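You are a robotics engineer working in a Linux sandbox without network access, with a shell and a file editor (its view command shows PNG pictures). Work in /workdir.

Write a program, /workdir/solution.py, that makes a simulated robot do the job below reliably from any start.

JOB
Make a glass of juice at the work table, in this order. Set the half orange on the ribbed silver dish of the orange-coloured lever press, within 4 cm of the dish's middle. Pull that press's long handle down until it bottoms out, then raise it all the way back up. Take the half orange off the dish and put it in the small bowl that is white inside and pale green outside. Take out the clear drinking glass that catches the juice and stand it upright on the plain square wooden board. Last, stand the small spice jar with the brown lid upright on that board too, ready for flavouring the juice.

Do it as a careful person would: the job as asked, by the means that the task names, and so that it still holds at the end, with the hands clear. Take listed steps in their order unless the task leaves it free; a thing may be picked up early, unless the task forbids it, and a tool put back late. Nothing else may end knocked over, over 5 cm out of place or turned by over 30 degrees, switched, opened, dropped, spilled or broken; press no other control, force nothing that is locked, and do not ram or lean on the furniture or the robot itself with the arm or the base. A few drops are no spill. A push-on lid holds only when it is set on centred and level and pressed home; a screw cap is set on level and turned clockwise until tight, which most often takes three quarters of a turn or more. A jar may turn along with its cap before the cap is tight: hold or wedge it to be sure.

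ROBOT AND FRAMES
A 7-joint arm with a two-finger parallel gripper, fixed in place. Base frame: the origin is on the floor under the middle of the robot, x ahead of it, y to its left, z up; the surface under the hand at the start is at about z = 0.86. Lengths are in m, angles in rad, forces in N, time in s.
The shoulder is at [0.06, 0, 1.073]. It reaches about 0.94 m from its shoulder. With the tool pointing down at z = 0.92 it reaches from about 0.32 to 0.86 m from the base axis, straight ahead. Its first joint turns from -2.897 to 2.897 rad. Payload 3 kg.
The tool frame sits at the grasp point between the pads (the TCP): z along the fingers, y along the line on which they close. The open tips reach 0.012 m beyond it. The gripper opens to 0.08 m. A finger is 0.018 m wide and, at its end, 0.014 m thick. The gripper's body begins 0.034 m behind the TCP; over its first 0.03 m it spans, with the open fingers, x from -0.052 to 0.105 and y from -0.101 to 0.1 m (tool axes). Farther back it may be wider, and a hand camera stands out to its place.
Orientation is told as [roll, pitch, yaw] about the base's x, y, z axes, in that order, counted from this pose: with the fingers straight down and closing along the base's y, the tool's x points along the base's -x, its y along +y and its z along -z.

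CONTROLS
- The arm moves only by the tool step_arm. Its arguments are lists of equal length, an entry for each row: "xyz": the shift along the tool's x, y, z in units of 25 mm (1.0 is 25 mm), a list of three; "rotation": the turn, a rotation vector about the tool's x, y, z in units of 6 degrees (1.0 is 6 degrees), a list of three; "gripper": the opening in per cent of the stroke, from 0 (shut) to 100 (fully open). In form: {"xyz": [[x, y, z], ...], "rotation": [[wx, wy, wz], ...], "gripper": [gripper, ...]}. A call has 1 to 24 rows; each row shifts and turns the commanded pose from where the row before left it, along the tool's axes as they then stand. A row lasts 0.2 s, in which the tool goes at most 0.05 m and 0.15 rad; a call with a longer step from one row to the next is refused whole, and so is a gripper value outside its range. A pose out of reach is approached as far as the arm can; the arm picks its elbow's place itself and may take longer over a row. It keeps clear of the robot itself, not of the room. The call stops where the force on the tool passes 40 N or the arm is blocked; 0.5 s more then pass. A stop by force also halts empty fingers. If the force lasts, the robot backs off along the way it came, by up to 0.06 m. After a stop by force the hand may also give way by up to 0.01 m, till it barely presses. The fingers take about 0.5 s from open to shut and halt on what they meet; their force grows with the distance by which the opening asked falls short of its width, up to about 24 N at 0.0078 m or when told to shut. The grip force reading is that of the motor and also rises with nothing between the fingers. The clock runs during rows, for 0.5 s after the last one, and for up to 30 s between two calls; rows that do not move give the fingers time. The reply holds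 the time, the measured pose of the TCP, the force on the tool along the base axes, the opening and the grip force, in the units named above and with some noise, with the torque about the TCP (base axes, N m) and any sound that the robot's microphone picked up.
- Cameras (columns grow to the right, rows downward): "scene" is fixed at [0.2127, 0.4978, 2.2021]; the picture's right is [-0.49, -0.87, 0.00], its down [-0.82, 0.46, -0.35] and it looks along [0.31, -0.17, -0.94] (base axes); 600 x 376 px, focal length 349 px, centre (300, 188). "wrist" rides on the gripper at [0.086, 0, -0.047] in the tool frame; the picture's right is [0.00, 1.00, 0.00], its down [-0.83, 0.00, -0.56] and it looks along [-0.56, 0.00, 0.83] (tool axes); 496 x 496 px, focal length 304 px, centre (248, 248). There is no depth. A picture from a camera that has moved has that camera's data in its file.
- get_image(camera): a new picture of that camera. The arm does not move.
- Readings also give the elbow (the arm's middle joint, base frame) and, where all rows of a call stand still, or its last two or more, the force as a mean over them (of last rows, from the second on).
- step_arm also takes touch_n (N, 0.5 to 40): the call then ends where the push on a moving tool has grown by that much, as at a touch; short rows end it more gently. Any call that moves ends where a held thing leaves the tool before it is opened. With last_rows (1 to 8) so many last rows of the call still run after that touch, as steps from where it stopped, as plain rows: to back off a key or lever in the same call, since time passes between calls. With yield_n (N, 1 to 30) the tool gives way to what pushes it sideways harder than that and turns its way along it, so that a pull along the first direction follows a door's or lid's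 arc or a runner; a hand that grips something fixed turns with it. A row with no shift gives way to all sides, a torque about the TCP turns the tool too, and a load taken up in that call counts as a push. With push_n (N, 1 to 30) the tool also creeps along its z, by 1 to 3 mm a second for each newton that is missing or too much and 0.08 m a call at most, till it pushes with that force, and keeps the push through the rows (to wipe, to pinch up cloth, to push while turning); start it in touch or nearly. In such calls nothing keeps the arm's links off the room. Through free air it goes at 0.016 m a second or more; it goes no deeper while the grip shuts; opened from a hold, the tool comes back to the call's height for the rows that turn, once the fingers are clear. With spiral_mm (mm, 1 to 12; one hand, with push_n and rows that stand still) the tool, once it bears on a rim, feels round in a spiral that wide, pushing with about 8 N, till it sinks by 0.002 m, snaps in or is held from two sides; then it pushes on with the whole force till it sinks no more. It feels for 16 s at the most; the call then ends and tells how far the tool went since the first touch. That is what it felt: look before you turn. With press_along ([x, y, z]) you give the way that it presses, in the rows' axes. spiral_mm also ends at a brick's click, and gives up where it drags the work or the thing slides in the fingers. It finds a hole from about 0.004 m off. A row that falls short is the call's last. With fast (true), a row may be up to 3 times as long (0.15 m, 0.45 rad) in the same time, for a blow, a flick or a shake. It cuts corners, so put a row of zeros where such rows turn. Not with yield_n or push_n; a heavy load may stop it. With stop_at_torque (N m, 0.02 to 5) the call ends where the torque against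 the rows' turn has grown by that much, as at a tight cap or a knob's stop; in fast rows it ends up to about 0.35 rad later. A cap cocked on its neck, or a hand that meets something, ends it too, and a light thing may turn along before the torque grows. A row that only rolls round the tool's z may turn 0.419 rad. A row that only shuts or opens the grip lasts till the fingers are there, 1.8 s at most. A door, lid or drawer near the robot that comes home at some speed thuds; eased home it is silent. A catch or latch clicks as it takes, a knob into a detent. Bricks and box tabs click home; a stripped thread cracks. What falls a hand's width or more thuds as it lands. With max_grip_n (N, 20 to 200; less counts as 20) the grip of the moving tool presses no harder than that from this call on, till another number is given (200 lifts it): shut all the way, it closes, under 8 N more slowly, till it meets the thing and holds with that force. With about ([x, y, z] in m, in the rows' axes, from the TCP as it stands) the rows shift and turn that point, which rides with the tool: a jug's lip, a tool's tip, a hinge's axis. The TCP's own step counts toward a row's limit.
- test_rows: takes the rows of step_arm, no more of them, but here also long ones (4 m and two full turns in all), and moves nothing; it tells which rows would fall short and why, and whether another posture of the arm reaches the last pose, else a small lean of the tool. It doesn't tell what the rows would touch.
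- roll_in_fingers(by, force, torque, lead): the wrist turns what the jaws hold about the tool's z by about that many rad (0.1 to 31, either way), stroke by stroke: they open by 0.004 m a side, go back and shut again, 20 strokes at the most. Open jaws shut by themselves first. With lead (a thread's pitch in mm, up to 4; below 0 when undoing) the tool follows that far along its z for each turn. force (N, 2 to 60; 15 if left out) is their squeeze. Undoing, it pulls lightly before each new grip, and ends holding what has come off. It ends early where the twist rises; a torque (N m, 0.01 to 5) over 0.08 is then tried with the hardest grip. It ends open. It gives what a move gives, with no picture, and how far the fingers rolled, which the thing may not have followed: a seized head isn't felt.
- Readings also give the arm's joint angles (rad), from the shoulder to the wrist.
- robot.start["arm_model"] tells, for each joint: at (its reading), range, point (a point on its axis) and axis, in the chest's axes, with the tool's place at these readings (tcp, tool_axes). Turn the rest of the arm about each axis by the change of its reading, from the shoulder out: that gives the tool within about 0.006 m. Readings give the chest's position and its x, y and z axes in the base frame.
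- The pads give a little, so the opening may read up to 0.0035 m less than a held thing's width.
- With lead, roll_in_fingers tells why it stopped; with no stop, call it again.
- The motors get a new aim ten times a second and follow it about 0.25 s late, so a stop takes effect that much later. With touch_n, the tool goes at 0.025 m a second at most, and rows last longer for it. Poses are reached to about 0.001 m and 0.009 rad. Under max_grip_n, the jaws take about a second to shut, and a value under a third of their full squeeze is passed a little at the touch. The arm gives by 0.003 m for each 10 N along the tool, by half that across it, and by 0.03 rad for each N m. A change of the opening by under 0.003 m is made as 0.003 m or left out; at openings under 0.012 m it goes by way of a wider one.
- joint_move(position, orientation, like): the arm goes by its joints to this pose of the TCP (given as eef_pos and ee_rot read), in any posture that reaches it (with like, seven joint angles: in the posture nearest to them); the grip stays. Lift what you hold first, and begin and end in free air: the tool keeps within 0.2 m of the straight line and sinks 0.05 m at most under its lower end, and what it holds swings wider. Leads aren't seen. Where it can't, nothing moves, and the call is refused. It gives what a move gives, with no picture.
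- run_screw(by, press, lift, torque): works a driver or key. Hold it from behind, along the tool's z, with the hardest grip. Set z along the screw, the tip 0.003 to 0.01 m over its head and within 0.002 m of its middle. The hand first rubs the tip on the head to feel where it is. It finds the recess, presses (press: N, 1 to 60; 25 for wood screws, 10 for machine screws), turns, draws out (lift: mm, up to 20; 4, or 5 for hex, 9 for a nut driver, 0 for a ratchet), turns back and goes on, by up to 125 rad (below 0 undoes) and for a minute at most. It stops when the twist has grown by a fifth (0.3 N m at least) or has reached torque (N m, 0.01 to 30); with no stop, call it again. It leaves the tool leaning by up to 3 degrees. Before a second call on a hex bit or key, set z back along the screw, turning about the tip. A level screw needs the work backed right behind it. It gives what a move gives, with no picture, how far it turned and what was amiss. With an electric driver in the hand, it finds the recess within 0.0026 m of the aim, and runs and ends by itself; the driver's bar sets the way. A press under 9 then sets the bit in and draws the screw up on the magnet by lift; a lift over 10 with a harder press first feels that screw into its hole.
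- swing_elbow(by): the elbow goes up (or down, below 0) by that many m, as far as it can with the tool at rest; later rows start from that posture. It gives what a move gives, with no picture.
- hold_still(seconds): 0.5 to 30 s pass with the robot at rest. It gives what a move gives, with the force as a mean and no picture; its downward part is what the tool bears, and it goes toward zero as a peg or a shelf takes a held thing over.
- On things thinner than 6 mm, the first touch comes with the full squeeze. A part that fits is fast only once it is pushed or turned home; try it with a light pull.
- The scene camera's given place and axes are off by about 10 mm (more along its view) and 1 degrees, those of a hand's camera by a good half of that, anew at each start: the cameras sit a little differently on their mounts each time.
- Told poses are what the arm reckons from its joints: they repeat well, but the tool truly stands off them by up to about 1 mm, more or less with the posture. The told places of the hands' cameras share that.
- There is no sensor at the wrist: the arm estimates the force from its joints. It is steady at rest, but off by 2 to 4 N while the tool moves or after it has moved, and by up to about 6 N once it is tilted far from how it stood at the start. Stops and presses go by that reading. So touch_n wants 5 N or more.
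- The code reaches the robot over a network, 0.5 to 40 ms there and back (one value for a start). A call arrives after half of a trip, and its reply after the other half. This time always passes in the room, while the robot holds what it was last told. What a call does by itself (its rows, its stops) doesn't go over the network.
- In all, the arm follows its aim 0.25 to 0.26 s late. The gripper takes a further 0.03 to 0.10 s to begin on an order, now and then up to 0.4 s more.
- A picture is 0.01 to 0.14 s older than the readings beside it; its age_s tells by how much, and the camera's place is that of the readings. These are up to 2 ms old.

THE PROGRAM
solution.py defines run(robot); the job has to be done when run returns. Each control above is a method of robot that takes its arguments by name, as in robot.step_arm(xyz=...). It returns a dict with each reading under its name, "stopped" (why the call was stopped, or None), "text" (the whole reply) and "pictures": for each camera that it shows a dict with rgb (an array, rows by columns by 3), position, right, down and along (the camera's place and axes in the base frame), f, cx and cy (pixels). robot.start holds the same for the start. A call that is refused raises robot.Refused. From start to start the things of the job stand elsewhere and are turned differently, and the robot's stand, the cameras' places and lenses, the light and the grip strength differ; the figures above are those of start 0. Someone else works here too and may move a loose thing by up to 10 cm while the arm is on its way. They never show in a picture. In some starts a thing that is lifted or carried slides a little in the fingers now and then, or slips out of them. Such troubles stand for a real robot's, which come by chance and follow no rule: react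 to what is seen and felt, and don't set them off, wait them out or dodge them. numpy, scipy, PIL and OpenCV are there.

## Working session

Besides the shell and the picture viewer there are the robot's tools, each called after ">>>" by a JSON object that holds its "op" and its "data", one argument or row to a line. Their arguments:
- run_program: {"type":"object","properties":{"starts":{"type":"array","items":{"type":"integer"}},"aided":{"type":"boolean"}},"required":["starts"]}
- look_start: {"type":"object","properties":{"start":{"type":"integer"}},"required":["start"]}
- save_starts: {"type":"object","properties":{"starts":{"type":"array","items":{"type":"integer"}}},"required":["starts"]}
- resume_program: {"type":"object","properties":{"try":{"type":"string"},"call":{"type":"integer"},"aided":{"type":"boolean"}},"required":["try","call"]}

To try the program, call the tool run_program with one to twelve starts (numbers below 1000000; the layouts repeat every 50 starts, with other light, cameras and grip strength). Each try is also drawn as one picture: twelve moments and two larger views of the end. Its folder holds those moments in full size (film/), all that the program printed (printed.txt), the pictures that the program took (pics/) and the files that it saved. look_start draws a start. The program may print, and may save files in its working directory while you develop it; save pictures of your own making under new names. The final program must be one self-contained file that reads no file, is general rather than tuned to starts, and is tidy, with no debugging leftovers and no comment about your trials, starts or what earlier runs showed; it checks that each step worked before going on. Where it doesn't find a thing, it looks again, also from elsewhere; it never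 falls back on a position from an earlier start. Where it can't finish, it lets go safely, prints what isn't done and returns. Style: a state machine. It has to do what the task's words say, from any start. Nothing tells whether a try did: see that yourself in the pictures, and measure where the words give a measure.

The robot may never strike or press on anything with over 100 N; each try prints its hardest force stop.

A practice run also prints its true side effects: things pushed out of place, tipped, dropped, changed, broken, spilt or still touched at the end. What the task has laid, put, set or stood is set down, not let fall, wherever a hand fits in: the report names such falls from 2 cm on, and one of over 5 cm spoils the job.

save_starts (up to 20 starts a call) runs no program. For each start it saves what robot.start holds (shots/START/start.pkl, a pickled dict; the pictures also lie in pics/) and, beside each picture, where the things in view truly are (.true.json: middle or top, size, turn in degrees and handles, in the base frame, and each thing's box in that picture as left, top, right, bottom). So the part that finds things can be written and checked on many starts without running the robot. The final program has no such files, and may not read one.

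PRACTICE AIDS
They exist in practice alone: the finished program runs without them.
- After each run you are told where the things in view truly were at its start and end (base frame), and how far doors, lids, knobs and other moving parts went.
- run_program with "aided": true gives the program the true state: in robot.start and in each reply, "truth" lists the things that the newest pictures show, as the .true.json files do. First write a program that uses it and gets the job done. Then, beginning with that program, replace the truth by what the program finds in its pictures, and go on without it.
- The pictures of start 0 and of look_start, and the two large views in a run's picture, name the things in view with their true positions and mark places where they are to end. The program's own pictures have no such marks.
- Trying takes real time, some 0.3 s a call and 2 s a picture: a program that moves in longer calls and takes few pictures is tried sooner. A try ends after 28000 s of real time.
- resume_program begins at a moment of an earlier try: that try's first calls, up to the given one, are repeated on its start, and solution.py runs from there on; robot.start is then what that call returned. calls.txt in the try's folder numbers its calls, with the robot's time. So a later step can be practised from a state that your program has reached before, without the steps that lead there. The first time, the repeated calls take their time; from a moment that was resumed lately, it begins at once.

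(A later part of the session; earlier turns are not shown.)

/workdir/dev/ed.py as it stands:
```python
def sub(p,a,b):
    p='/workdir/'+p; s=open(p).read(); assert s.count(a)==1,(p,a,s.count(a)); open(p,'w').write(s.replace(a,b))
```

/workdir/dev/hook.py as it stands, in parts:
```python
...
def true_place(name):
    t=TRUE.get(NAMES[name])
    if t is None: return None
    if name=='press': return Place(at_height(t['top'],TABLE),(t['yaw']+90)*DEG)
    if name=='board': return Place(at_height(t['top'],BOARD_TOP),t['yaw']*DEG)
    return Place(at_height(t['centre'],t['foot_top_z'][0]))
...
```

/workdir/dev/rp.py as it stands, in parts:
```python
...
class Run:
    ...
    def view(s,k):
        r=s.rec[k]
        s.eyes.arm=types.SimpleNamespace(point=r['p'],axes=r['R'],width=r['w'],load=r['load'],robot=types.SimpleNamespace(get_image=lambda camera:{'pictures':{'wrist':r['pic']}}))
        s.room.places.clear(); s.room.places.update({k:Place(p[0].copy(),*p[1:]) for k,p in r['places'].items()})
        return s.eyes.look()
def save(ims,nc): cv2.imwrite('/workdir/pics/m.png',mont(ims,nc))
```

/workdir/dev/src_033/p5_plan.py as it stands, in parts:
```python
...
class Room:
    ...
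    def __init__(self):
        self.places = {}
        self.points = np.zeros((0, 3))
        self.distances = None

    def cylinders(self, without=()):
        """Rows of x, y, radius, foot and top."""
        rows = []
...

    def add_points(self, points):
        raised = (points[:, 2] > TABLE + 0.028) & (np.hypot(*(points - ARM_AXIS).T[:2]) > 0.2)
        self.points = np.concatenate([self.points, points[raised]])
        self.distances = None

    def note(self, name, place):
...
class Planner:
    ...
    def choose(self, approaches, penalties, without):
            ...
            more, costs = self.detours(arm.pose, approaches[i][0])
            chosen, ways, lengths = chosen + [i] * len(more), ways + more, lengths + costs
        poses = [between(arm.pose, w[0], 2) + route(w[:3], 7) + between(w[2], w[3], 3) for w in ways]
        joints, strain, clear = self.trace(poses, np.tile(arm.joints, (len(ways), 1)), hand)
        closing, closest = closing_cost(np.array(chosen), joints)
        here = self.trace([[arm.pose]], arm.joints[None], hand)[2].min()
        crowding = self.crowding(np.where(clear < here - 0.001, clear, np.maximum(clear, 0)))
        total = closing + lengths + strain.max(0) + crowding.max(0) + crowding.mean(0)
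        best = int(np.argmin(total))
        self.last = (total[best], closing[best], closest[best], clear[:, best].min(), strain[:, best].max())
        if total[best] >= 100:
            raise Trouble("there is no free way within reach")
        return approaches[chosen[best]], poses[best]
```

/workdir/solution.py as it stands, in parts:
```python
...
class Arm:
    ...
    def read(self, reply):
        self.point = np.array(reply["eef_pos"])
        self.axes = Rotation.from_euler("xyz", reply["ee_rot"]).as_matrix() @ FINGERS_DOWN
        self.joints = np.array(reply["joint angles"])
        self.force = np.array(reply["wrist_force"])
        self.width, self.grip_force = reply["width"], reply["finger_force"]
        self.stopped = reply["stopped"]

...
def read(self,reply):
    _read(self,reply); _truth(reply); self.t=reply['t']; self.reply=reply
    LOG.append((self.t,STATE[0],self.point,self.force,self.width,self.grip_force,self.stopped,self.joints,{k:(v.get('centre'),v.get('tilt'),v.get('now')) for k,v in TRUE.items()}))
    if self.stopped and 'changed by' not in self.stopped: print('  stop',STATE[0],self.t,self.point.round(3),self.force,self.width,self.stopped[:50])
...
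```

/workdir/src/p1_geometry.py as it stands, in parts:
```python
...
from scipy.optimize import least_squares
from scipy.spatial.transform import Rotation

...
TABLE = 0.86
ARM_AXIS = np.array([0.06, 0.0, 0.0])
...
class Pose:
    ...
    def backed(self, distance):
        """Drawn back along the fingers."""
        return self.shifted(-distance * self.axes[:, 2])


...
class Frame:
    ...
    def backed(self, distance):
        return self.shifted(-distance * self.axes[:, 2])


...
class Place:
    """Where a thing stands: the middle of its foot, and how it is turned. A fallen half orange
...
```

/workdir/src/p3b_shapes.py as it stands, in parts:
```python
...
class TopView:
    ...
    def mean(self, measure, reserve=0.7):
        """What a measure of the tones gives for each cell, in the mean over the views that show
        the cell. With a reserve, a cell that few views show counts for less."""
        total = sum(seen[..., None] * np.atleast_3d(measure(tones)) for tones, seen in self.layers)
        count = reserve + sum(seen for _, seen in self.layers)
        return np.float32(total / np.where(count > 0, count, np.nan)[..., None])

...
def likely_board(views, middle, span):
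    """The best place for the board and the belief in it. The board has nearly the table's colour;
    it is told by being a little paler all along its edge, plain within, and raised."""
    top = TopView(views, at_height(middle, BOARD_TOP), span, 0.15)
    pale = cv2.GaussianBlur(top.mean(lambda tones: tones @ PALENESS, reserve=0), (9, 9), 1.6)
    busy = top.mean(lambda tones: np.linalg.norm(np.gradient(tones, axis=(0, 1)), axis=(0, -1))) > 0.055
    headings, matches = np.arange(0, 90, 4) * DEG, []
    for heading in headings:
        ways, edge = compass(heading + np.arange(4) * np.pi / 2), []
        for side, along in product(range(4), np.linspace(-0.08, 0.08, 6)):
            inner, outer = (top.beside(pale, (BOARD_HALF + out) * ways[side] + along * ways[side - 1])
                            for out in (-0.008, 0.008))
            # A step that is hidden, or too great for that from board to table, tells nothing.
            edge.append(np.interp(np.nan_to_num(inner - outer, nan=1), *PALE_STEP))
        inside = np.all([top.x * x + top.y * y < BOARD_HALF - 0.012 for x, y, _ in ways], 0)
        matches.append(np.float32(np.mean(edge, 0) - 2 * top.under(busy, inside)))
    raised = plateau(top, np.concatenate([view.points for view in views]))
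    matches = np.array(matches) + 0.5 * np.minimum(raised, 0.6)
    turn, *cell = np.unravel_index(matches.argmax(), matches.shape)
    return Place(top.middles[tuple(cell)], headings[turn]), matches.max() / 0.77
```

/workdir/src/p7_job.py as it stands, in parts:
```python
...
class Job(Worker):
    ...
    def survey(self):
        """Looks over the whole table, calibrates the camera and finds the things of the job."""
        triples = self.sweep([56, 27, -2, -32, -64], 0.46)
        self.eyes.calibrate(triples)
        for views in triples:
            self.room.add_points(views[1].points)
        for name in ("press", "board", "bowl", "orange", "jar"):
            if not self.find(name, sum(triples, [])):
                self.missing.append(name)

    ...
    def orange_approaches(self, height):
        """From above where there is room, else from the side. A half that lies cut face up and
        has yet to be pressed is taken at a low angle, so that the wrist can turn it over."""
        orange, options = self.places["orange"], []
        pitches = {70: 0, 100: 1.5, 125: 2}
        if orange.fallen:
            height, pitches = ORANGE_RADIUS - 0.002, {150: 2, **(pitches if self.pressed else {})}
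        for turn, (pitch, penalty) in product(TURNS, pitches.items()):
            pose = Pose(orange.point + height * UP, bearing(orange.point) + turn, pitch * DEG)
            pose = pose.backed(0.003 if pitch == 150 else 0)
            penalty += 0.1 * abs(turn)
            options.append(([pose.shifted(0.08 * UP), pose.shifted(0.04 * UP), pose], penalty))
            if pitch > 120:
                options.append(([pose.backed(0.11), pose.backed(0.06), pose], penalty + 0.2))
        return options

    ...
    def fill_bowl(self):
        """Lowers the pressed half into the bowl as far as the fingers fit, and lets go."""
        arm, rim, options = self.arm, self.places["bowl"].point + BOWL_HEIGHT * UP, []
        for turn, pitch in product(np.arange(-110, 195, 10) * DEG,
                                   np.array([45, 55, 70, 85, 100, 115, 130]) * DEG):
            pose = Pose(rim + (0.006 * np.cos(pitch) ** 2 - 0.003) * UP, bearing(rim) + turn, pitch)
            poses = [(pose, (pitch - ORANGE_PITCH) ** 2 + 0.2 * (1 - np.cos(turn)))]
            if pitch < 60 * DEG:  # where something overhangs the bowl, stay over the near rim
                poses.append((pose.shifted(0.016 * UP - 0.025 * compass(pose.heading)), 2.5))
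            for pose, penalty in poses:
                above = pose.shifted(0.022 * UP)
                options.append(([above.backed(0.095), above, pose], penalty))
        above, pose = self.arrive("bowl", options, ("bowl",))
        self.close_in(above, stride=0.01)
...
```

```bash
cd /workdir/dev; cat > p1.py <<'E'
from ed import sub
sub('src/p1_geometry.py','from scipy.spatial.transform','from scipy.spatial import KDTree\nfrom scipy.spatial.transform')
sub('src/p5_plan.py','''        self.distances = None

    def cylinders''','''        self.distances = None
        self.void = KDTree(np.zeros((0, 2)))  # where lines of sight passed beside the table

    def cylinders''')
sub('src/p5_plan.py','''    def add_points(self, points):
        raised = (points[:, 2] > TABLE + 0.028) & (np.hypot(*(points - ARM_AXIS).T[:2]) > 0.2)
        self.points = np.concatenate([self.points, points[raised]])
        self.distances = None
''','''    def add_view(self, view):
        """Takes in the clutter that a view's measured points show, and where the table ends."""
        points = view.points
        raised = (points[:, 2] > TABLE + 0.028) & (np.hypot(*(points - ARM_AXIS).T[:2]) > 0.2)
        self.points, self.distances = np.r_[self.points, points[raised]], None
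        rays = points[points[:, 2] < TABLE - 0.08] - view.place
        passing = view.place + rays * (TABLE - view.place[2]) / rays[:, 2:]
        self.void = KDTree(np.r_[self.void.data, passing[:, :2]])

    def brink(self, points):
        """From 0 to 1: how near to the table's edge, or beyond it, the points are."""
        distances = self.void.query(points[..., :2], k=[60], distance_upper_bound=0.2)[0][..., 0]
        return np.maximum(0, 1 - distances / 0.2)
''')
sub('src/p7_job.py','self.room.add_points(views[1].points)','self.room.add_view(views[1])')
sub('src/p5_plan.py','''        best = int(np.argmin(total))
''','''        if len(arm.load):  # things are carried over the table, not past its edge
            total += 3 * self.room.brink(np.array([[p.point for p in way] for way in poses])).mean(1)
        best = int(np.argmin(total))
''')
sub('src/p7_job.py','''            penalty += 0.1 * abs(turn)
''','''            # Should the half slip out, it goes the way that the fingers point.
            penalty += 0.1 * abs(turn) + 4 * self.room.brink(pose.backed(-0.25).point)
''')
sub('src/p7_job.py','0.006 * np.cos(pitch) ** 2','0.01 * np.cos(pitch) ** 2')
sub('src/p3b_shapes.py','''    turn, *cell = np.unravel_index(matches.argmax(), matches.shape)
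    return Place(top.middles[tuple(cell)], headings[turn]), matches.max() / 0.77
''','''    expected = np.maximum(0, 1 - np.linalg.norm((top.middles - middle)[..., :2], axis=-1) / 0.03)
    best = np.unravel_index((matches + 0.1 * expected).argmax(), matches.shape)
    return Place(top.middles[best[1:]], headings[best[0]]), matches[best] / 0.77
''')
E
python p1.py; cat > r40.py <<'E'
from r23 import *
import time
ims=[]
for d in sys.argv[1:]:
    R,views=survey(d)
    for v in views[1::3]: R.room.add_view(v)
    X,Y=np.meshgrid(np.arange(1.1,-0.1,-0.01),np.arange(1,-1,-0.01),indexing='ij'); t0=time.time(); b=R.room.brink(np.dstack([X,Y,X])); print(round(time.time()-t0,2),end=' ')
    im=cv2.resize(cv2.applyColorMap(np.uint8(b*255),cv2.COLORMAP_JET),None,fx=2,fy=2)
    for n in ('orange','jar','press','bowl','board'):
        p=true_place(R.rec[14],n).point; cv2.putText(im,n[:2],(int((1-p[1])*200)-8,int((1.1-p[0])*200)+4),0,0.45,(255,255,255),1)
    ims.append(im)
save(ims,4)
E
python r40.py 034_start20 033_start28 033_start44 033_start45 033_start3 033_start46 032_start37 030_start32
```

```text
0.2 0.2 0.19 0.21 0.21 0.22 0.21 0.21 
```

View /workdir/pics/m.png

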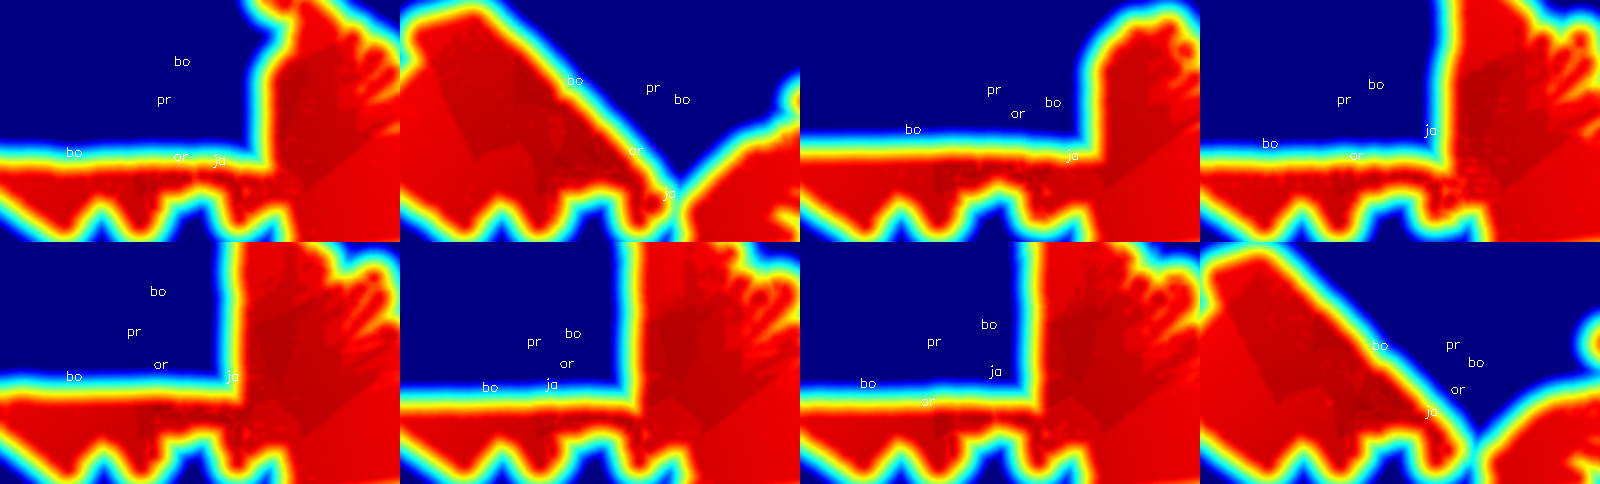

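```bash
cd /workdir && cat dev/mk.sh && wc -l src/* && bash dev/mk.sh dev && python -c "import ast;ast.parse(open('solution.py').read())" && cat src/p5_plan*
```

```text
#!/bin/bash
# mk.sh dev|final [extra development file]
cd /workdir
cat src/p[1-9]*.py > solution.py
if [ "$1" = dev ]; then cat dev/hook.py >> solution.py; fi
if [ -n "$2" ]; then cat dev/$2 >> solution.py; fi
python -c "import solution"
  158 src/p1_geometry.py
  170 src/p2_arm.py
  174 src/p3_views.py
  216 src/p3b_shapes.py
  125 src/p4_eyes.py
  184 src/p5_plan.py
  164 src/p6_hands.py
  386 src/p7_job.py
 1577 total


# ---------------------------------------------------------------------------------------------
# What stands on the table, and ways between those things
# ---------------------------------------------------------------------------------------------
class Room:
    """The things of the job as upright cylinders, and all else as a map of distances."""
    CORNER, CELL, CELLS = np.array([-0.2, -1.1, TABLE - 0.02]), 0.008, (175, 280, 80)
    # Cylinders: ahead of the thing's middle, radius, foot and top above the thing's own foot.
    SHAPES = {
        "orange": [(0, ORANGE_RADIUS, 0, ORANGE_RADIUS)],
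        "fallen orange": [(0, ORANGE_RADIUS, 0, ORANGE_RADIUS)],
        "fallen jar": [(ahead, JAR_RADIUS, 0, 2 * JAR_RADIUS) for ahead in (0.01, 0.035, 0.06)],
        "bowl": [(0, BOWL_RADIUS, 0, BOWL_HEIGHT)],
        "jar": [(0, JAR_RADIUS, 0, JAR_HEIGHT)],
        "glass": [(0, GLASS_RADIUS, 0, GLASS_HEIGHT)],
        "dish": [(0, DISH_RADIUS, 0.135, 0.169)],
        "press": [(0.08, 0.035, 0, 0.235)],
        "lever": [(0.085, 0.045, 0.255, 0.35), (0.12, 0.022, 0.28, 0.37),
                  (0.16, 0.022, 0.35, 0.42), (0.188, 0.022, 0.39, 0.49)],
    }

    def __init__(self):
        self.places = {}
        self.points = np.zeros((0, 3))
        self.distances = None
        self.void = KDTree(np.zeros((0, 2)))  # where lines of sight passed beside the table

    def cylinders(self, without=()):
        """Rows of x, y, radius, foot and top."""
        rows = []
        for name, place in self.places.items():
            for part in {"press": ("press", "dish", "lever"), "board": ()}.get(name, (name,)):
                if part not in without:
                    rows += [(*place.local(ahead, 0, 0)[:2], radius, place.point[2] + foot, place.point[2] + top)
                             for ahead, radius, foot, top in self.SHAPES[place.kind(part)]]
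        return np.array(rows).reshape(-1, 5)

    def from_things(self, points, without=()):
        """Distance of each point from the nearest thing of the job; below zero inside it."""
        cylinders, points = self.cylinders(without), points[..., None, :]
        out = np.linalg.norm(points[..., :2] - cylinders[:, :2], axis=-1) - cylinders[:, 2]
        over = np.maximum(cylinders[:, 3] - points[..., 2], points[..., 2] - cylinders[:, 4])
        outside = np.hypot(np.maximum(out, 0), np.maximum(over, 0))
        return (outside + np.minimum(np.maximum(out, over), 0)).min(-1, initial=1.0)

    def ground(self, points):
        """The height of what a thing at each point stands on."""
        heights = np.full(points.shape[:-1], TABLE)
        for name, corners, top in (("press", PLINTH, PLINTH_TOP), ("board", BOARD_EDGE, BOARD_TOP)):
            if name in self.places:
                heights = np.where(self.places[name].covers(corners, points), top, heights)
        return heights[()]

    def seats(self):
        """Where the foot of the half orange is when it lies on the dish or in the bowl."""
        return [at_height(self.places[name].point, z)
                for name, z in (("press", DISH_TOP), ("bowl", BOWL_SEAT)) if name in self.places]

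    def add_view(self, view):
        """Takes in the clutter that a view's measured points show, and where the table ends."""
        points = view.points
        raised = (points[:, 2] > TABLE + 0.028) & (np.hypot(*(points - ARM_AXIS).T[:2]) > 0.2)
        self.points, self.distances = np.r_[self.points, points[raised]], None
        rays = points[points[:, 2] < TABLE - 0.08] - view.place
        passing = view.place + rays * (TABLE - view.place[2]) / rays[:, 2:]
        self.void = KDTree(np.r_[self.void.data, passing[:, :2]])

    def brink(self, points):
        """From 0 to 1: how near to the table's edge, or beyond it, the points are."""
        distances = self.void.query(points[..., :2], k=[60], distance_upper_bound=0.2)[0][..., 0]
        return np.maximum(0, 1 - distances / 0.2)

    def note(self, name, place):
        """Records where a thing is; what was seen of it there no longer counts as clutter."""
        self.places[name] = place
        own = self.from_things(self.points) < 0.022
        if own.any():
            self.points, self.distances = self.points[~own], None

    def clearance(self, centres, radii, without=()):
        """Least distance of each set of spheres from everything but the table itself."""
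        if self.distances is None:
            edges = [low + self.CELL * (np.arange(n + 1) - 0.5) for low, n in zip(self.CORNER, self.CELLS)]
            solid = np.histogramdd(self.points, edges)[0] >= 3
            for _ in range(2):  # what is seen from above has some thickness
                solid[..., :-1] |= solid[..., 1:].copy()
            self.distances = distance_transform_edt(~solid, self.CELL)
        cells = np.moveaxis((centres - self.CORNER) / self.CELL, -1, 0)
        clutter = map_coordinates(self.distances, cells, order=1, mode="nearest")
        return (np.minimum(clutter, self.from_things(centres, without)) - radii).min(-1)


class Planner:
    """Picks among hand poses and ways to them by reach and by room to spare."""
    ROOMY, EASY = 0.035, 0.4
    OVERLAP = 0.006  # that the coarse shapes of hand and things may show without a touch

    def __init__(self, arm, room):
        self.arm, self.room = arm, room
        self.blocked = np.zeros((0, 3))  # where the tool has been stopped on its way

    def hand(self):
        return np.concatenate([hand_spheres(self.arm.width), self.arm.load])

    def stride(self, pose):
        """The less room the hand has, the slower it goes."""
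        hand = self.hand()
        room = self.room.clearance(pose.point + hand[:, :3] @ pose.axes.T, hand[:, 3])
        return np.clip(0.5 * room, 0.009, 0.03 if len(self.arm.load) else 0.04)

    def scrapes(self, pose):
        """Whether the hand behind the fingers would meet the table, the plinth or the board."""
        body = hand_spheres(0)[4:]
        centres = pose.point + body[:, :3] @ pose.axes.T
        return np.any(centres[:, 2] - body[:, 3] < self.room.ground(centres) + 0.006)

    def trace(self, ways, joints, hand=None, without=()):
        """Follows ways of equal length in the model. Gives the last postures and, for each pose
        on the way, the strain on the joints and the hand's clearance."""
        model, strain, clear = self.arm.model, [], []
        for poses in zip(*ways):
            points, axes = np.array([p.point for p in poses]), Pose.stacked_axes(poses)
            joints, miss = model.approach(joints, points, axes)
            tight = np.maximum(0, 1 - model.slack(joints) / self.EASY)
            strain.append(tight ** 2 + 100 * (miss > 0.002))
            free = np.linalg.norm(points[:, None] - self.blocked, axis=-1).min(1, initial=1) - 0.03
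            clear.append(free if hand is None else
                         np.minimum(free, self.room.clearance(*model.spheres(joints, hand), without)))
        return joints, np.array(strain), np.array(clear)

    def crowding(self, clear):
        return np.maximum(0, 1 - clear / self.ROOMY) ** 2 * 3 + 10 * (clear < 0) + 100 * (clear < -self.OVERLAP)

    def detours(self, start, end):
        """Ways from start to end, each by one point between, with a cost for their length."""
        first, last = bearing(start.point), bearing(end.point)
        middles = [(start.point + end.point) / 2]
        middles += [ARM_AXIS + radius * compass(heading) for radius in (0.30, 0.40, 0.52)
                    for heading in (first, (first + last) / 2, last, last + 0.3 * np.sign(last - first))]
        ways, costs = [], []
        for middle, rise, share in product(middles, (0, 0.05, 0.13), (0.5, 1.0)):
            height = max(start.point[2], end.point[2]) + rise
            turned = between(start, end, 2)[int(share)]
            via = turned.shifted(at_height(middle, height) - turned.point)
            way = [start.at(start.point[2] + rise), via, end.at(end.point[2] + rise), end]
            length = sum(np.linalg.norm(a.point - b.point) for a, b in zip([start] + way, way))
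            ways.append(way)
            costs.append(length + 2 * rise)
        return ways, costs

    def choose(self, approaches, penalties, without):
        """Each approach is a list of poses: where to arrive, then how to close in. Gives the best
        one and a way to its first pose. While closing in, the named things may be neared."""
        arm = self.arm
        hand = self.hand()
        penalties = np.array(penalties) + [100 * self.scrapes(approach[-1]) for approach in approaches]

        def closing_cost(chosen, joints):
            ways = [[approaches[i][0]] + route(approaches[i], 2) for i in chosen]
            _, strain, clear = self.trace(ways, joints, hand, without)
            return penalties[chosen] + strain.max(0) + self.crowding(clear).max(0), clear.min(0)

        everyone = np.arange(len(approaches))
        joints = self.trace([between(arm.pose, a[0], 6) for a in approaches],
                            np.tile(arm.joints, (len(approaches), 1)))[0]
        favourites = np.argsort(closing_cost(everyone, joints)[0])[:4]
        chosen, ways, lengths = [], [], []
        for i in favourites:
            more, costs = self.detours(arm.pose, approaches[i][0])
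            chosen, ways, lengths = chosen + [i] * len(more), ways + more, lengths + costs
        poses = [between(arm.pose, w[0], 2) + route(w[:3], 7) + between(w[2], w[3], 3) for w in ways]
        joints, strain, clear = self.trace(poses, np.tile(arm.joints, (len(ways), 1)), hand)
        closing, closest = closing_cost(np.array(chosen), joints)
        here = self.trace([[arm.pose]], arm.joints[None], hand)[2].min()
        crowding = self.crowding(np.where(clear < here - 0.001, clear, np.maximum(clear, 0)))
        total = closing + lengths + strain.max(0) + crowding.max(0) + crowding.mean(0)
        if len(arm.load):  # things are carried over the table, not past its edge
            total += 3 * self.room.brink(np.array([[p.point for p in way] for way in poses])).mean(1)
        best = int(np.argmin(total))
        self.last = (total[best], closing[best], closest[best], clear[:, best].min(), strain[:, best].max())
        if total[best] >= 100:
            raise Trouble("there is no free way within reach")
        return approaches[chosen[best]], poses[best]
```

```bash
cd /workdir && cat src/p7_job*
```

```text
# ---------------------------------------------------------------------------------------------
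# The job
# ---------------------------------------------------------------------------------------------
ORANGE_PITCH = 70 * DEG     # leaning back, the hand fits between the dish and the raised lever
ORANGE_GRIP = 0.0155        # height of the grip above the cut face
PEEL_GRIP = 0.019           # higher on the pressed half, so that it hangs deep into the bowl
GLASS_PITCH = 170 * DEG     # nearly level, with the camera on top
GLASS_GRIP = 0.081
GLASS_AHEAD = 0.004         # of the grip, so that the rim is clear of the palm
SQUEEZE_FORCE = 27.0
SPOT_OFFSET = 0.047         # from the board's middle to where a thing is stood
TURNS = np.arange(-105, 200, 15) * DEG  # headings that the wrist can take, from the arm's bearing


def handle_frame(press, angle):
    """The tool pose whose fingers straddle the press's handle from the right-hand side, with the
    lever pulled forward by the given angle."""
    back, left = compass(press.heading), compass(press.heading + np.pi / 2)
    swing = Rotation.from_rotvec(-angle * left).as_matrix()
    along_handle = swing @ (0.276 * back + 0.961 * UP)
    slant = max(0.0, 25 * DEG - 0.4 * angle)
    fingers = np.cos(slant) * left + np.sin(slant) * np.cross(left, along_handle)
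    point = press.holds(HINGE) + swing @ (0.110 * back + 0.242 * UP)
    axes = unit([along_handle, np.cross(fingers, along_handle), fingers]).T
    return Frame(point + 0.002 * fingers, axes)


def inspection_pose(press):
    """From here the hand camera sees the plinth, the dish and the raised lever's cup."""
    return Pose(press.local(-0.15, 0, DISH_TOP + 0.14), press.heading, 76 * DEG)


def jar_grip(pitch):
    """Height of the grip that takes the jar's body and leaves the lid clear of the palm."""
    lean = abs(pitch - np.pi / 2)
    return JAR_HEIGHT - (0.032 - LID_RADIUS * np.sin(lean)) / np.cos(lean)


class Job(Worker):
    """A state machine. Each state does one step and checks it; what is then known of the things
    decides the next state."""
    TRIES = 8

    def __init__(self, robot):
        super().__init__(robot)
        self.pressed = False
        self.checked = False

    def run(self):
        state, visits = self.survey, Counter()
        while state is not None:
            visits[state] += 1
            if visits[state] > self.TRIES:
                self.give_up()
                return
            try:
                state()
                state = self.next_state()
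            except (Trouble, self.arm.robot.Refused) as trouble:
                print(f"{state.__name__}: {trouble}")
                state = self.recover

    def next_state(self):
        if self.eyes.table_tone is None:
            return self.survey
        if self.missing:
            return self.search
        if self.held == "orange":
            return self.fill_bowl if self.pressed else self.load_press
        if self.held:
            return self.stand_glass if self.held == "glass" else self.stand_jar
        if not self.pressed:
            return self.squeeze if self.lies_in("press", DISH_TOP, 0.012) else self.take_orange
        if not self.lies_in("bowl", BOWL_SEAT, 0.035):
            return self.take_orange
        if not self.stands_on_board("glass"):
            return self.take_glass
        if not self.stands_on_board("jar"):
            return self.take_jar
        return None if self.checked else self.final_check

    def knows(self, *names):
        return all(name in self.places and name not in self.missing for name in names)

    def lies_in(self, name, z, tolerance):
        """Whether the half orange lies on the dish or in the bowl."""
        if not self.knows("orange", name):
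            return False
        orange = self.places["orange"]
        return (abs(orange.point[2] - z) < 0.002 and gap(orange.point, self.places[name].point) < tolerance
                and (name == "bowl" or not orange.fallen))

    def stands_on_board(self, name):
        return (self.knows(name, "board") and not self.places[name].fallen
                and self.places["board"].covers(BOARD_EDGE, self.places[name].point, margin=0.018))

    # ----- finding things --------------------------------------------------------------------
    def survey(self):
        """Looks over the whole table, calibrates the camera and finds the things of the job."""
        triples = self.sweep([56, 27, -2, -32, -64], 0.46)
        self.eyes.calibrate(triples)
        for views in triples:
            self.room.add_view(views[1])
        for name in ("press", "board", "bowl", "orange", "jar"):
            if not self.find(name, sum(triples, [])):
                self.missing.append(name)

    def find(self, name, views, near=None):
        place = self.eyes.find(name, views, near)
        if place:
            self.room.note(name, place)
            if name == "press" and "glass" not in self.places:
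                self.room.note("glass", Place(at_height(place.point, PLINTH_TOP)))
        return place

    def search(self):
        """Looks for a missing thing round its last place from several sides, then everywhere."""
        name, headings = self.missing[0], []
        while name in self.places and len(headings) < 3:
            near = self.places[name]
            if self.find(name, self.look_at(near.point, headings), near):
                self.missing.remove(name)
                return
            headings.append(self.arm.pose.heading)
        for bearings, radius in (([70, 42, 13, -17, -48, -80], 0.40), ([60, 30, 0, -30, -60], 0.52)):
            if not self.held:
                triples = self.sweep(bearings, radius)
                for views in triples:
                    self.eyes.measure_depth(views)
                if self.find(name, sum(triples, [])):
                    self.missing.remove(name)
                    return
        raise Trouble(f"the {name} is nowhere to be seen")

    def inspect_press(self):
        """Looks at the press from the front and renews its place."""
        pose = inspection_pose(self.places["press"])
        if np.linalg.norm(pose.point - self.arm.point) > 0.03:
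            self.go_to(pose)
        self.arm.raise_elbow()
        view = self.eyes.look()
        self.see("press", view)
        return view

    # ----- the half orange and the press -----------------------------------------------------
    def take_orange(self):
        """Takes the half orange from the dish, or from wherever else it lies."""
        height = PEEL_GRIP if self.pressed else ORANGE_GRIP
        if self.lies_in("press", DISH_TOP, DISH_RADIUS):
            self.see("orange", self.inspect_press())
            pose = Pose(self.places["orange"].point + height * UP, self.places["press"].heading, ORANGE_PITCH)
            above = pose.shifted(0.028 * UP)
            self.move([above.shifted(0.02 * UP - 0.11 * compass(pose.heading))])
        else:
            above, pose = self.arrive("orange", self.orange_approaches(height), ("orange",))
        fallen = self.places["orange"].fallen
        self.close_in(above, stride=0.02)
        self.watch("orange")
        self.close_in(pose, to_touch=True, stride=0.004, touch_n=7)
        self.grasp("orange", 20, (0.058, 0.078))
        if fallen:
            self.level_pitch, self.grip_height = pose.pitch - np.pi, ORANGE_RADIUS - self.grip_height
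        self.back_out()

    def orange_approaches(self, height):
        """From above where there is room, else from the side. A half that lies cut face up and
        has yet to be pressed is taken at a low angle, so that the wrist can turn it over."""
        orange, options = self.places["orange"], []
        pitches = {70: 0, 100: 1.5, 125: 2}
        if orange.fallen:
            height, pitches = ORANGE_RADIUS - 0.002, {150: 2, **(pitches if self.pressed else {})}
        for turn, (pitch, penalty) in product(TURNS, pitches.items()):
            pose = Pose(orange.point + height * UP, bearing(orange.point) + turn, pitch * DEG)
            pose = pose.backed(0.003 if pitch == 150 else 0)
            # Should the half slip out, it goes the way that the fingers point.
            penalty += 0.1 * abs(turn) + 4 * self.room.brink(pose.backed(-0.25).point)
            options.append(([pose.shifted(0.08 * UP), pose.shifted(0.04 * UP), pose], penalty))
            if pitch > 120:
                options.append(([pose.backed(0.11), pose.backed(0.06), pose], penalty + 0.2))
        return options

    def load_press(self):
        """Sets the half orange on the middle of the dish. If the hand cannot hold it level there,
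        it is set on its edge, from where it settles on its cut face."""
        press, pitch = self.places["press"], np.clip(self.level_pitch, 20 * DEG, ORANGE_PITCH)
        tilt = abs(pitch - self.level_pitch)
        height = self.grip_height * np.cos(tilt) + ORANGE_RADIUS * np.sin(tilt)
        pose = Pose(at_height(press.point, DISH_TOP + height), press.heading, pitch)
        above = pose.shifted(0.028 * UP)
        self.go_to(above.shifted(0.01 * UP - 0.12 * compass(press.heading)))
        self.close_in(above, stride=0.015)
        self.set_down(pose, 0.002)
        self.let_go(at_height(press.point, DISH_TOP))
        self.back_out()
        self.see("orange", self.inspect_press())

    def squeeze(self):
        """Pulls the handle down as far as it goes, lets the juice run and raises the handle."""
        first = int(self.eyes.lever_angle(self.inspect_press()) / (3 * DEG))
        arm, press = self.arm, self.places["press"]
        arc = [handle_frame(press, angle) for angle in np.arange(0, 91, 3) * DEG]
        beside = arc[first].backed(0.07)
        for frame in (arm.pose.at(DISH_TOP + 0.3), beside.shifted(-0.12 * compass(press.heading)), beside):
            self.close_in(frame)
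        self.close_in(arc[first], stride=0.005, touch_n=8)
        arm.set_opening(0.032)
        arm.follow(arc[first:], stride=0.016)
        reached = arm.nearest(arc)
        bottomed = reached >= len(arc) - 5 and self.bear_down()
        arm.follow(arc[reached::-1], stride=0.016)
        arm.follow([handle_frame(press, -1.0 * DEG)], stride=0.003)
        arm.set_opening(STROKE)
        self.back_out()
        if not bottomed:
            raise Trouble("the handle did not bottom out")
        if self.eyes.lever_angle(self.inspect_press()) > 5 * DEG:
            raise Trouble("the handle is not all the way up")
        self.pressed = True

    def bear_down(self):
        """Pushes the handle on in small steps; tells whether it came to stand under the full push."""
        arm = self.arm
        sign = -np.sign(arm.axes[2, 1])
        down, idle, push = sign * arm.axes[:, 1], arm.force, 0.0
        for _ in range(30):
            step = np.clip(0.0004 * (SQUEEZE_FORCE - push), 0.001, 0.004 if push < 15 else 0.002)
            arm.step([np.array([0, sign * step / 0.025, 0, 0, 0, 0])])
            push = (idle - arm.force) @ down
            if push > SQUEEZE_FORCE - 0.5:
                arm.rest(5)
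                return True
        return False

    def fill_bowl(self):
        """Lowers the pressed half into the bowl as far as the fingers fit, and lets go."""
        arm, rim, options = self.arm, self.places["bowl"].point + BOWL_HEIGHT * UP, []
        for turn, pitch in product(np.arange(-110, 195, 10) * DEG,
                                   np.array([45, 55, 70, 85, 100, 115, 130]) * DEG):
            pose = Pose(rim + (0.01 * np.cos(pitch) ** 2 - 0.003) * UP, bearing(rim) + turn, pitch)
            poses = [(pose, (pitch - ORANGE_PITCH) ** 2 + 0.2 * (1 - np.cos(turn)))]
            if pitch < 60 * DEG:  # where something overhangs the bowl, stay over the near rim
                poses.append((pose.shifted(0.016 * UP - 0.025 * compass(pose.heading)), 2.5))
            for pose, penalty in poses:
                above = pose.shifted(0.022 * UP)
                options.append(([above.backed(0.095), above, pose], penalty))
        above, pose = self.arrive("bowl", options, ("bowl",))
        self.close_in(above, stride=0.01)
        self.watch("bowl")
        self.close_in(pose, to_touch=True, stride=0.003, touch_n=6)
        if arm.point[2] > pose.point[2] + 0.012:
            raise Trouble("the hand is held up over the bowl")
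        width = arm.width
        for _ in range(5):  # the bowl leaves the fingers little room to open
            arm.set_opening(width + 0.0042)
            arm.set_opening(width - 0.0015)
            if not arm.holds_something():
                break
            arm.travel([arm.pose.shifted(0.003 * UP)])
        self.let_go(at_height(self.places["bowl"].point, BOWL_SEAT), arm.opening)
        self.back_out()
        arm.set_opening(STROKE)
        if not self.eyes.sees_orange_in_bowl([self.watch("bowl")]):
            self.miss("orange")

    # ----- the glass and the jar -------------------------------------------------------------
    def take_glass(self):
        """Takes the glass by its upper part, from the side, and draws it out."""
        glass, press, options = self.places["glass"].point, self.places["press"], []
        in_press = gap(glass, press.point) < 0.04
        for turn in np.arange(-55 if in_press else -90, 1, 5) * DEG:
            heading = (press.heading if in_press else bearing(glass)) + turn
            pose = Pose(glass + GLASS_GRIP * UP - GLASS_AHEAD * compass(heading), heading + np.pi, GLASS_PITCH)
            options.append(([pose.shifted(-back * compass(heading)) for back in (0.11, 0.06, 0)], 0))
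        before, pose = self.arrive("glass", options, ("glass", "dish", "press") if in_press else ("glass",))
        self.close_in(before, stride=0.02)
        self.watch("glass")
        self.close_in(pose, stride=0.005, touch_n=7)
        self.grasp("glass", 200, (0.058, 0.072))
        self.trail = [self.trail[0].shifted(0.025 * UP)] + [p.shifted(0.006 * UP) for p in self.taken_by]
        self.back_out()

    def stand_glass(self):
        """Looks at the board from where the glass does not hide it, then stands the glass there."""
        self.see("board", *self.look_at(self.places["board"].point))
        board, options = self.places["board"].point, []
        for side, turn in product(np.arange(-90, 91, 45) * DEG, np.arange(-90, 1, 10) * DEG):
            spot = board + SPOT_OFFSET * compass(bearing(board) + side)
            heading = bearing(board) + turn
            pose = Pose(spot + self.grip_height * UP - GLASS_AHEAD * compass(heading), heading + np.pi, GLASS_PITCH)
            above = pose.shifted(0.03 * UP)
            if "jar" not in self.places or gap(spot, self.places["jar"].point) > 0.075:
                options.append(([above.shifted(0.03 * UP - 0.12 * compass(heading)), above, pose], 0.2 * abs(side)))
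        start, above, pose = self.go_to_best(options)
        ahead = -compass(pose.heading)
        self.close_in(above, stride=0.015)
        self.set_down(pose, 0.015)
        self.let_go(at_height(pose.point + GLASS_AHEAD * ahead, BOARD_TOP))
        self.trail = [start, self.arm.pose.shifted(-0.06 * ahead)]
        self.back_out()
        self.see("glass", self.eyes.look())

    def take_jar(self):
        """Takes the jar by its body, at a lean from which it can be stood on the board."""
        jar, poses = self.places["jar"], []
        if jar.fallen:
            for turn, pitch, level in ((0, 70 * DEG, 160 * DEG), (np.pi, 135 * DEG, 45 * DEG)):
                grip = jar.holds([LID_MIDDLE - jar_grip(level), 0, JAR_RADIUS])
                poses.append((Pose(grip, jar.heading + turn, pitch), 0))
        else:
            far = gap(self.places["board"].point, ARM_AXIS) > 0.76
            for turn, (pitch, penalty) in product(TURNS, {72: 0, 90: 2}.items() if far else {72: 0.5, 90: 0}.items()):
                pose = Pose(jar.point + jar_grip(pitch * DEG) * UP, bearing(jar.point) + turn, pitch * DEG)
                poses.append((pose, penalty + 0.1 * abs(turn)))
        above, pose = self.arrive("jar", [([pose.shifted(0.09 * UP), pose.shifted(0.05 * UP), pose], penalty)
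                                          for pose, penalty in poses], ("jar",))
        self.close_in(above, stride=0.02)
        self.watch("jar")
        self.close_in(pose, to_touch=True, stride=0.005, touch_n=7)
        self.grasp("jar", 200, (0.036, 0.05))
        if jar.fallen:
            self.level_pitch += np.pi / 2 * np.sign(np.pi / 2 - pose.pitch)
            self.grip_height = jar_grip(self.level_pitch)
        self.back_out()

    def stand_jar(self):
        options = []
        for side, turn in product(np.arange(0, 360, 30) * DEG, TURNS):
            spot = self.places["board"].point + SPOT_OFFSET * compass(side)
            pose = Pose(spot + self.grip_height * UP, bearing(spot) + turn, self.level_pitch)
            if gap(spot, self.places["glass"].point) > 0.075:
                options.append(([pose.shifted(0.09 * UP), pose.shifted(0.035 * UP), pose], 0.1 * abs(turn)))
        _, above, pose = self.go_to_best(options)
        self.close_in(above, stride=0.015)
        self.set_down(pose, 0.015)
        self.let_go(at_height(pose.point, BOARD_TOP), 0.062)
        self.back_out()
        self.arm.set_opening(STROKE)
        self.see("jar", self.eyes.look())

    def final_check(self):
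        """Sees from well above that glass and jar stand on the board."""
        views = self.look_at(self.places["board"].point)
        for name in ("board", "glass", "jar"):
            self.see(name, *views)
        self.checked = self.stands_on_board("glass") and self.stands_on_board("jar")

    # ----- trouble ---------------------------------------------------------------------------
    def recover(self):
        """Brings the hand back into free air; a thing that has left it has to be looked for."""
        arm = self.arm
        if self.held and not arm.holds_something():
            self.missing.append(self.held)
            self.let_go(at_height(arm.point, self.room.ground(arm.point)))
        elif not self.held and arm.opening == 0:
            arm.set_opening(STROKE)
        self.back_out()
        if not self.held:
            arm.set_opening(STROKE)

    def give_up(self):
        """Puts a held thing back where it was taken and tells what is left undone."""
        try:
            self.recover()
            if self.held:
                *way_in, pose = self.taken_by
                self.go_to(way_in[0])
                for on_the_way in way_in[1:]:
                    self.close_in(on_the_way.shifted(0.006 * UP), stride=0.012)
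                self.close_in(pose.shifted(0.006 * UP), to_touch=True, stride=0.003, touch_n=6)
                self.close_in(pose, to_touch=True, stride=0.0012, touch_n=6)
                self.let_go(pose.point - self.grip_height * UP)
                self.back_out()
        except (Trouble, self.arm.robot.Refused) as trouble:
            print(f"give_up: {trouble}")
        steps = {"pressing the half orange": self.pressed,
                 "putting it in the bowl": self.pressed and self.lies_in("bowl", BOWL_SEAT, 0.035),
                 "standing the glass on the board": self.stands_on_board("glass"),
                 "standing the jar on the board": self.stands_on_board("jar"),
                 "the final check": self.checked}
        print("Not done: " + ", ".join(step for step, done in steps.items() if not done))


def run(robot):
    Job(robot).run()
```

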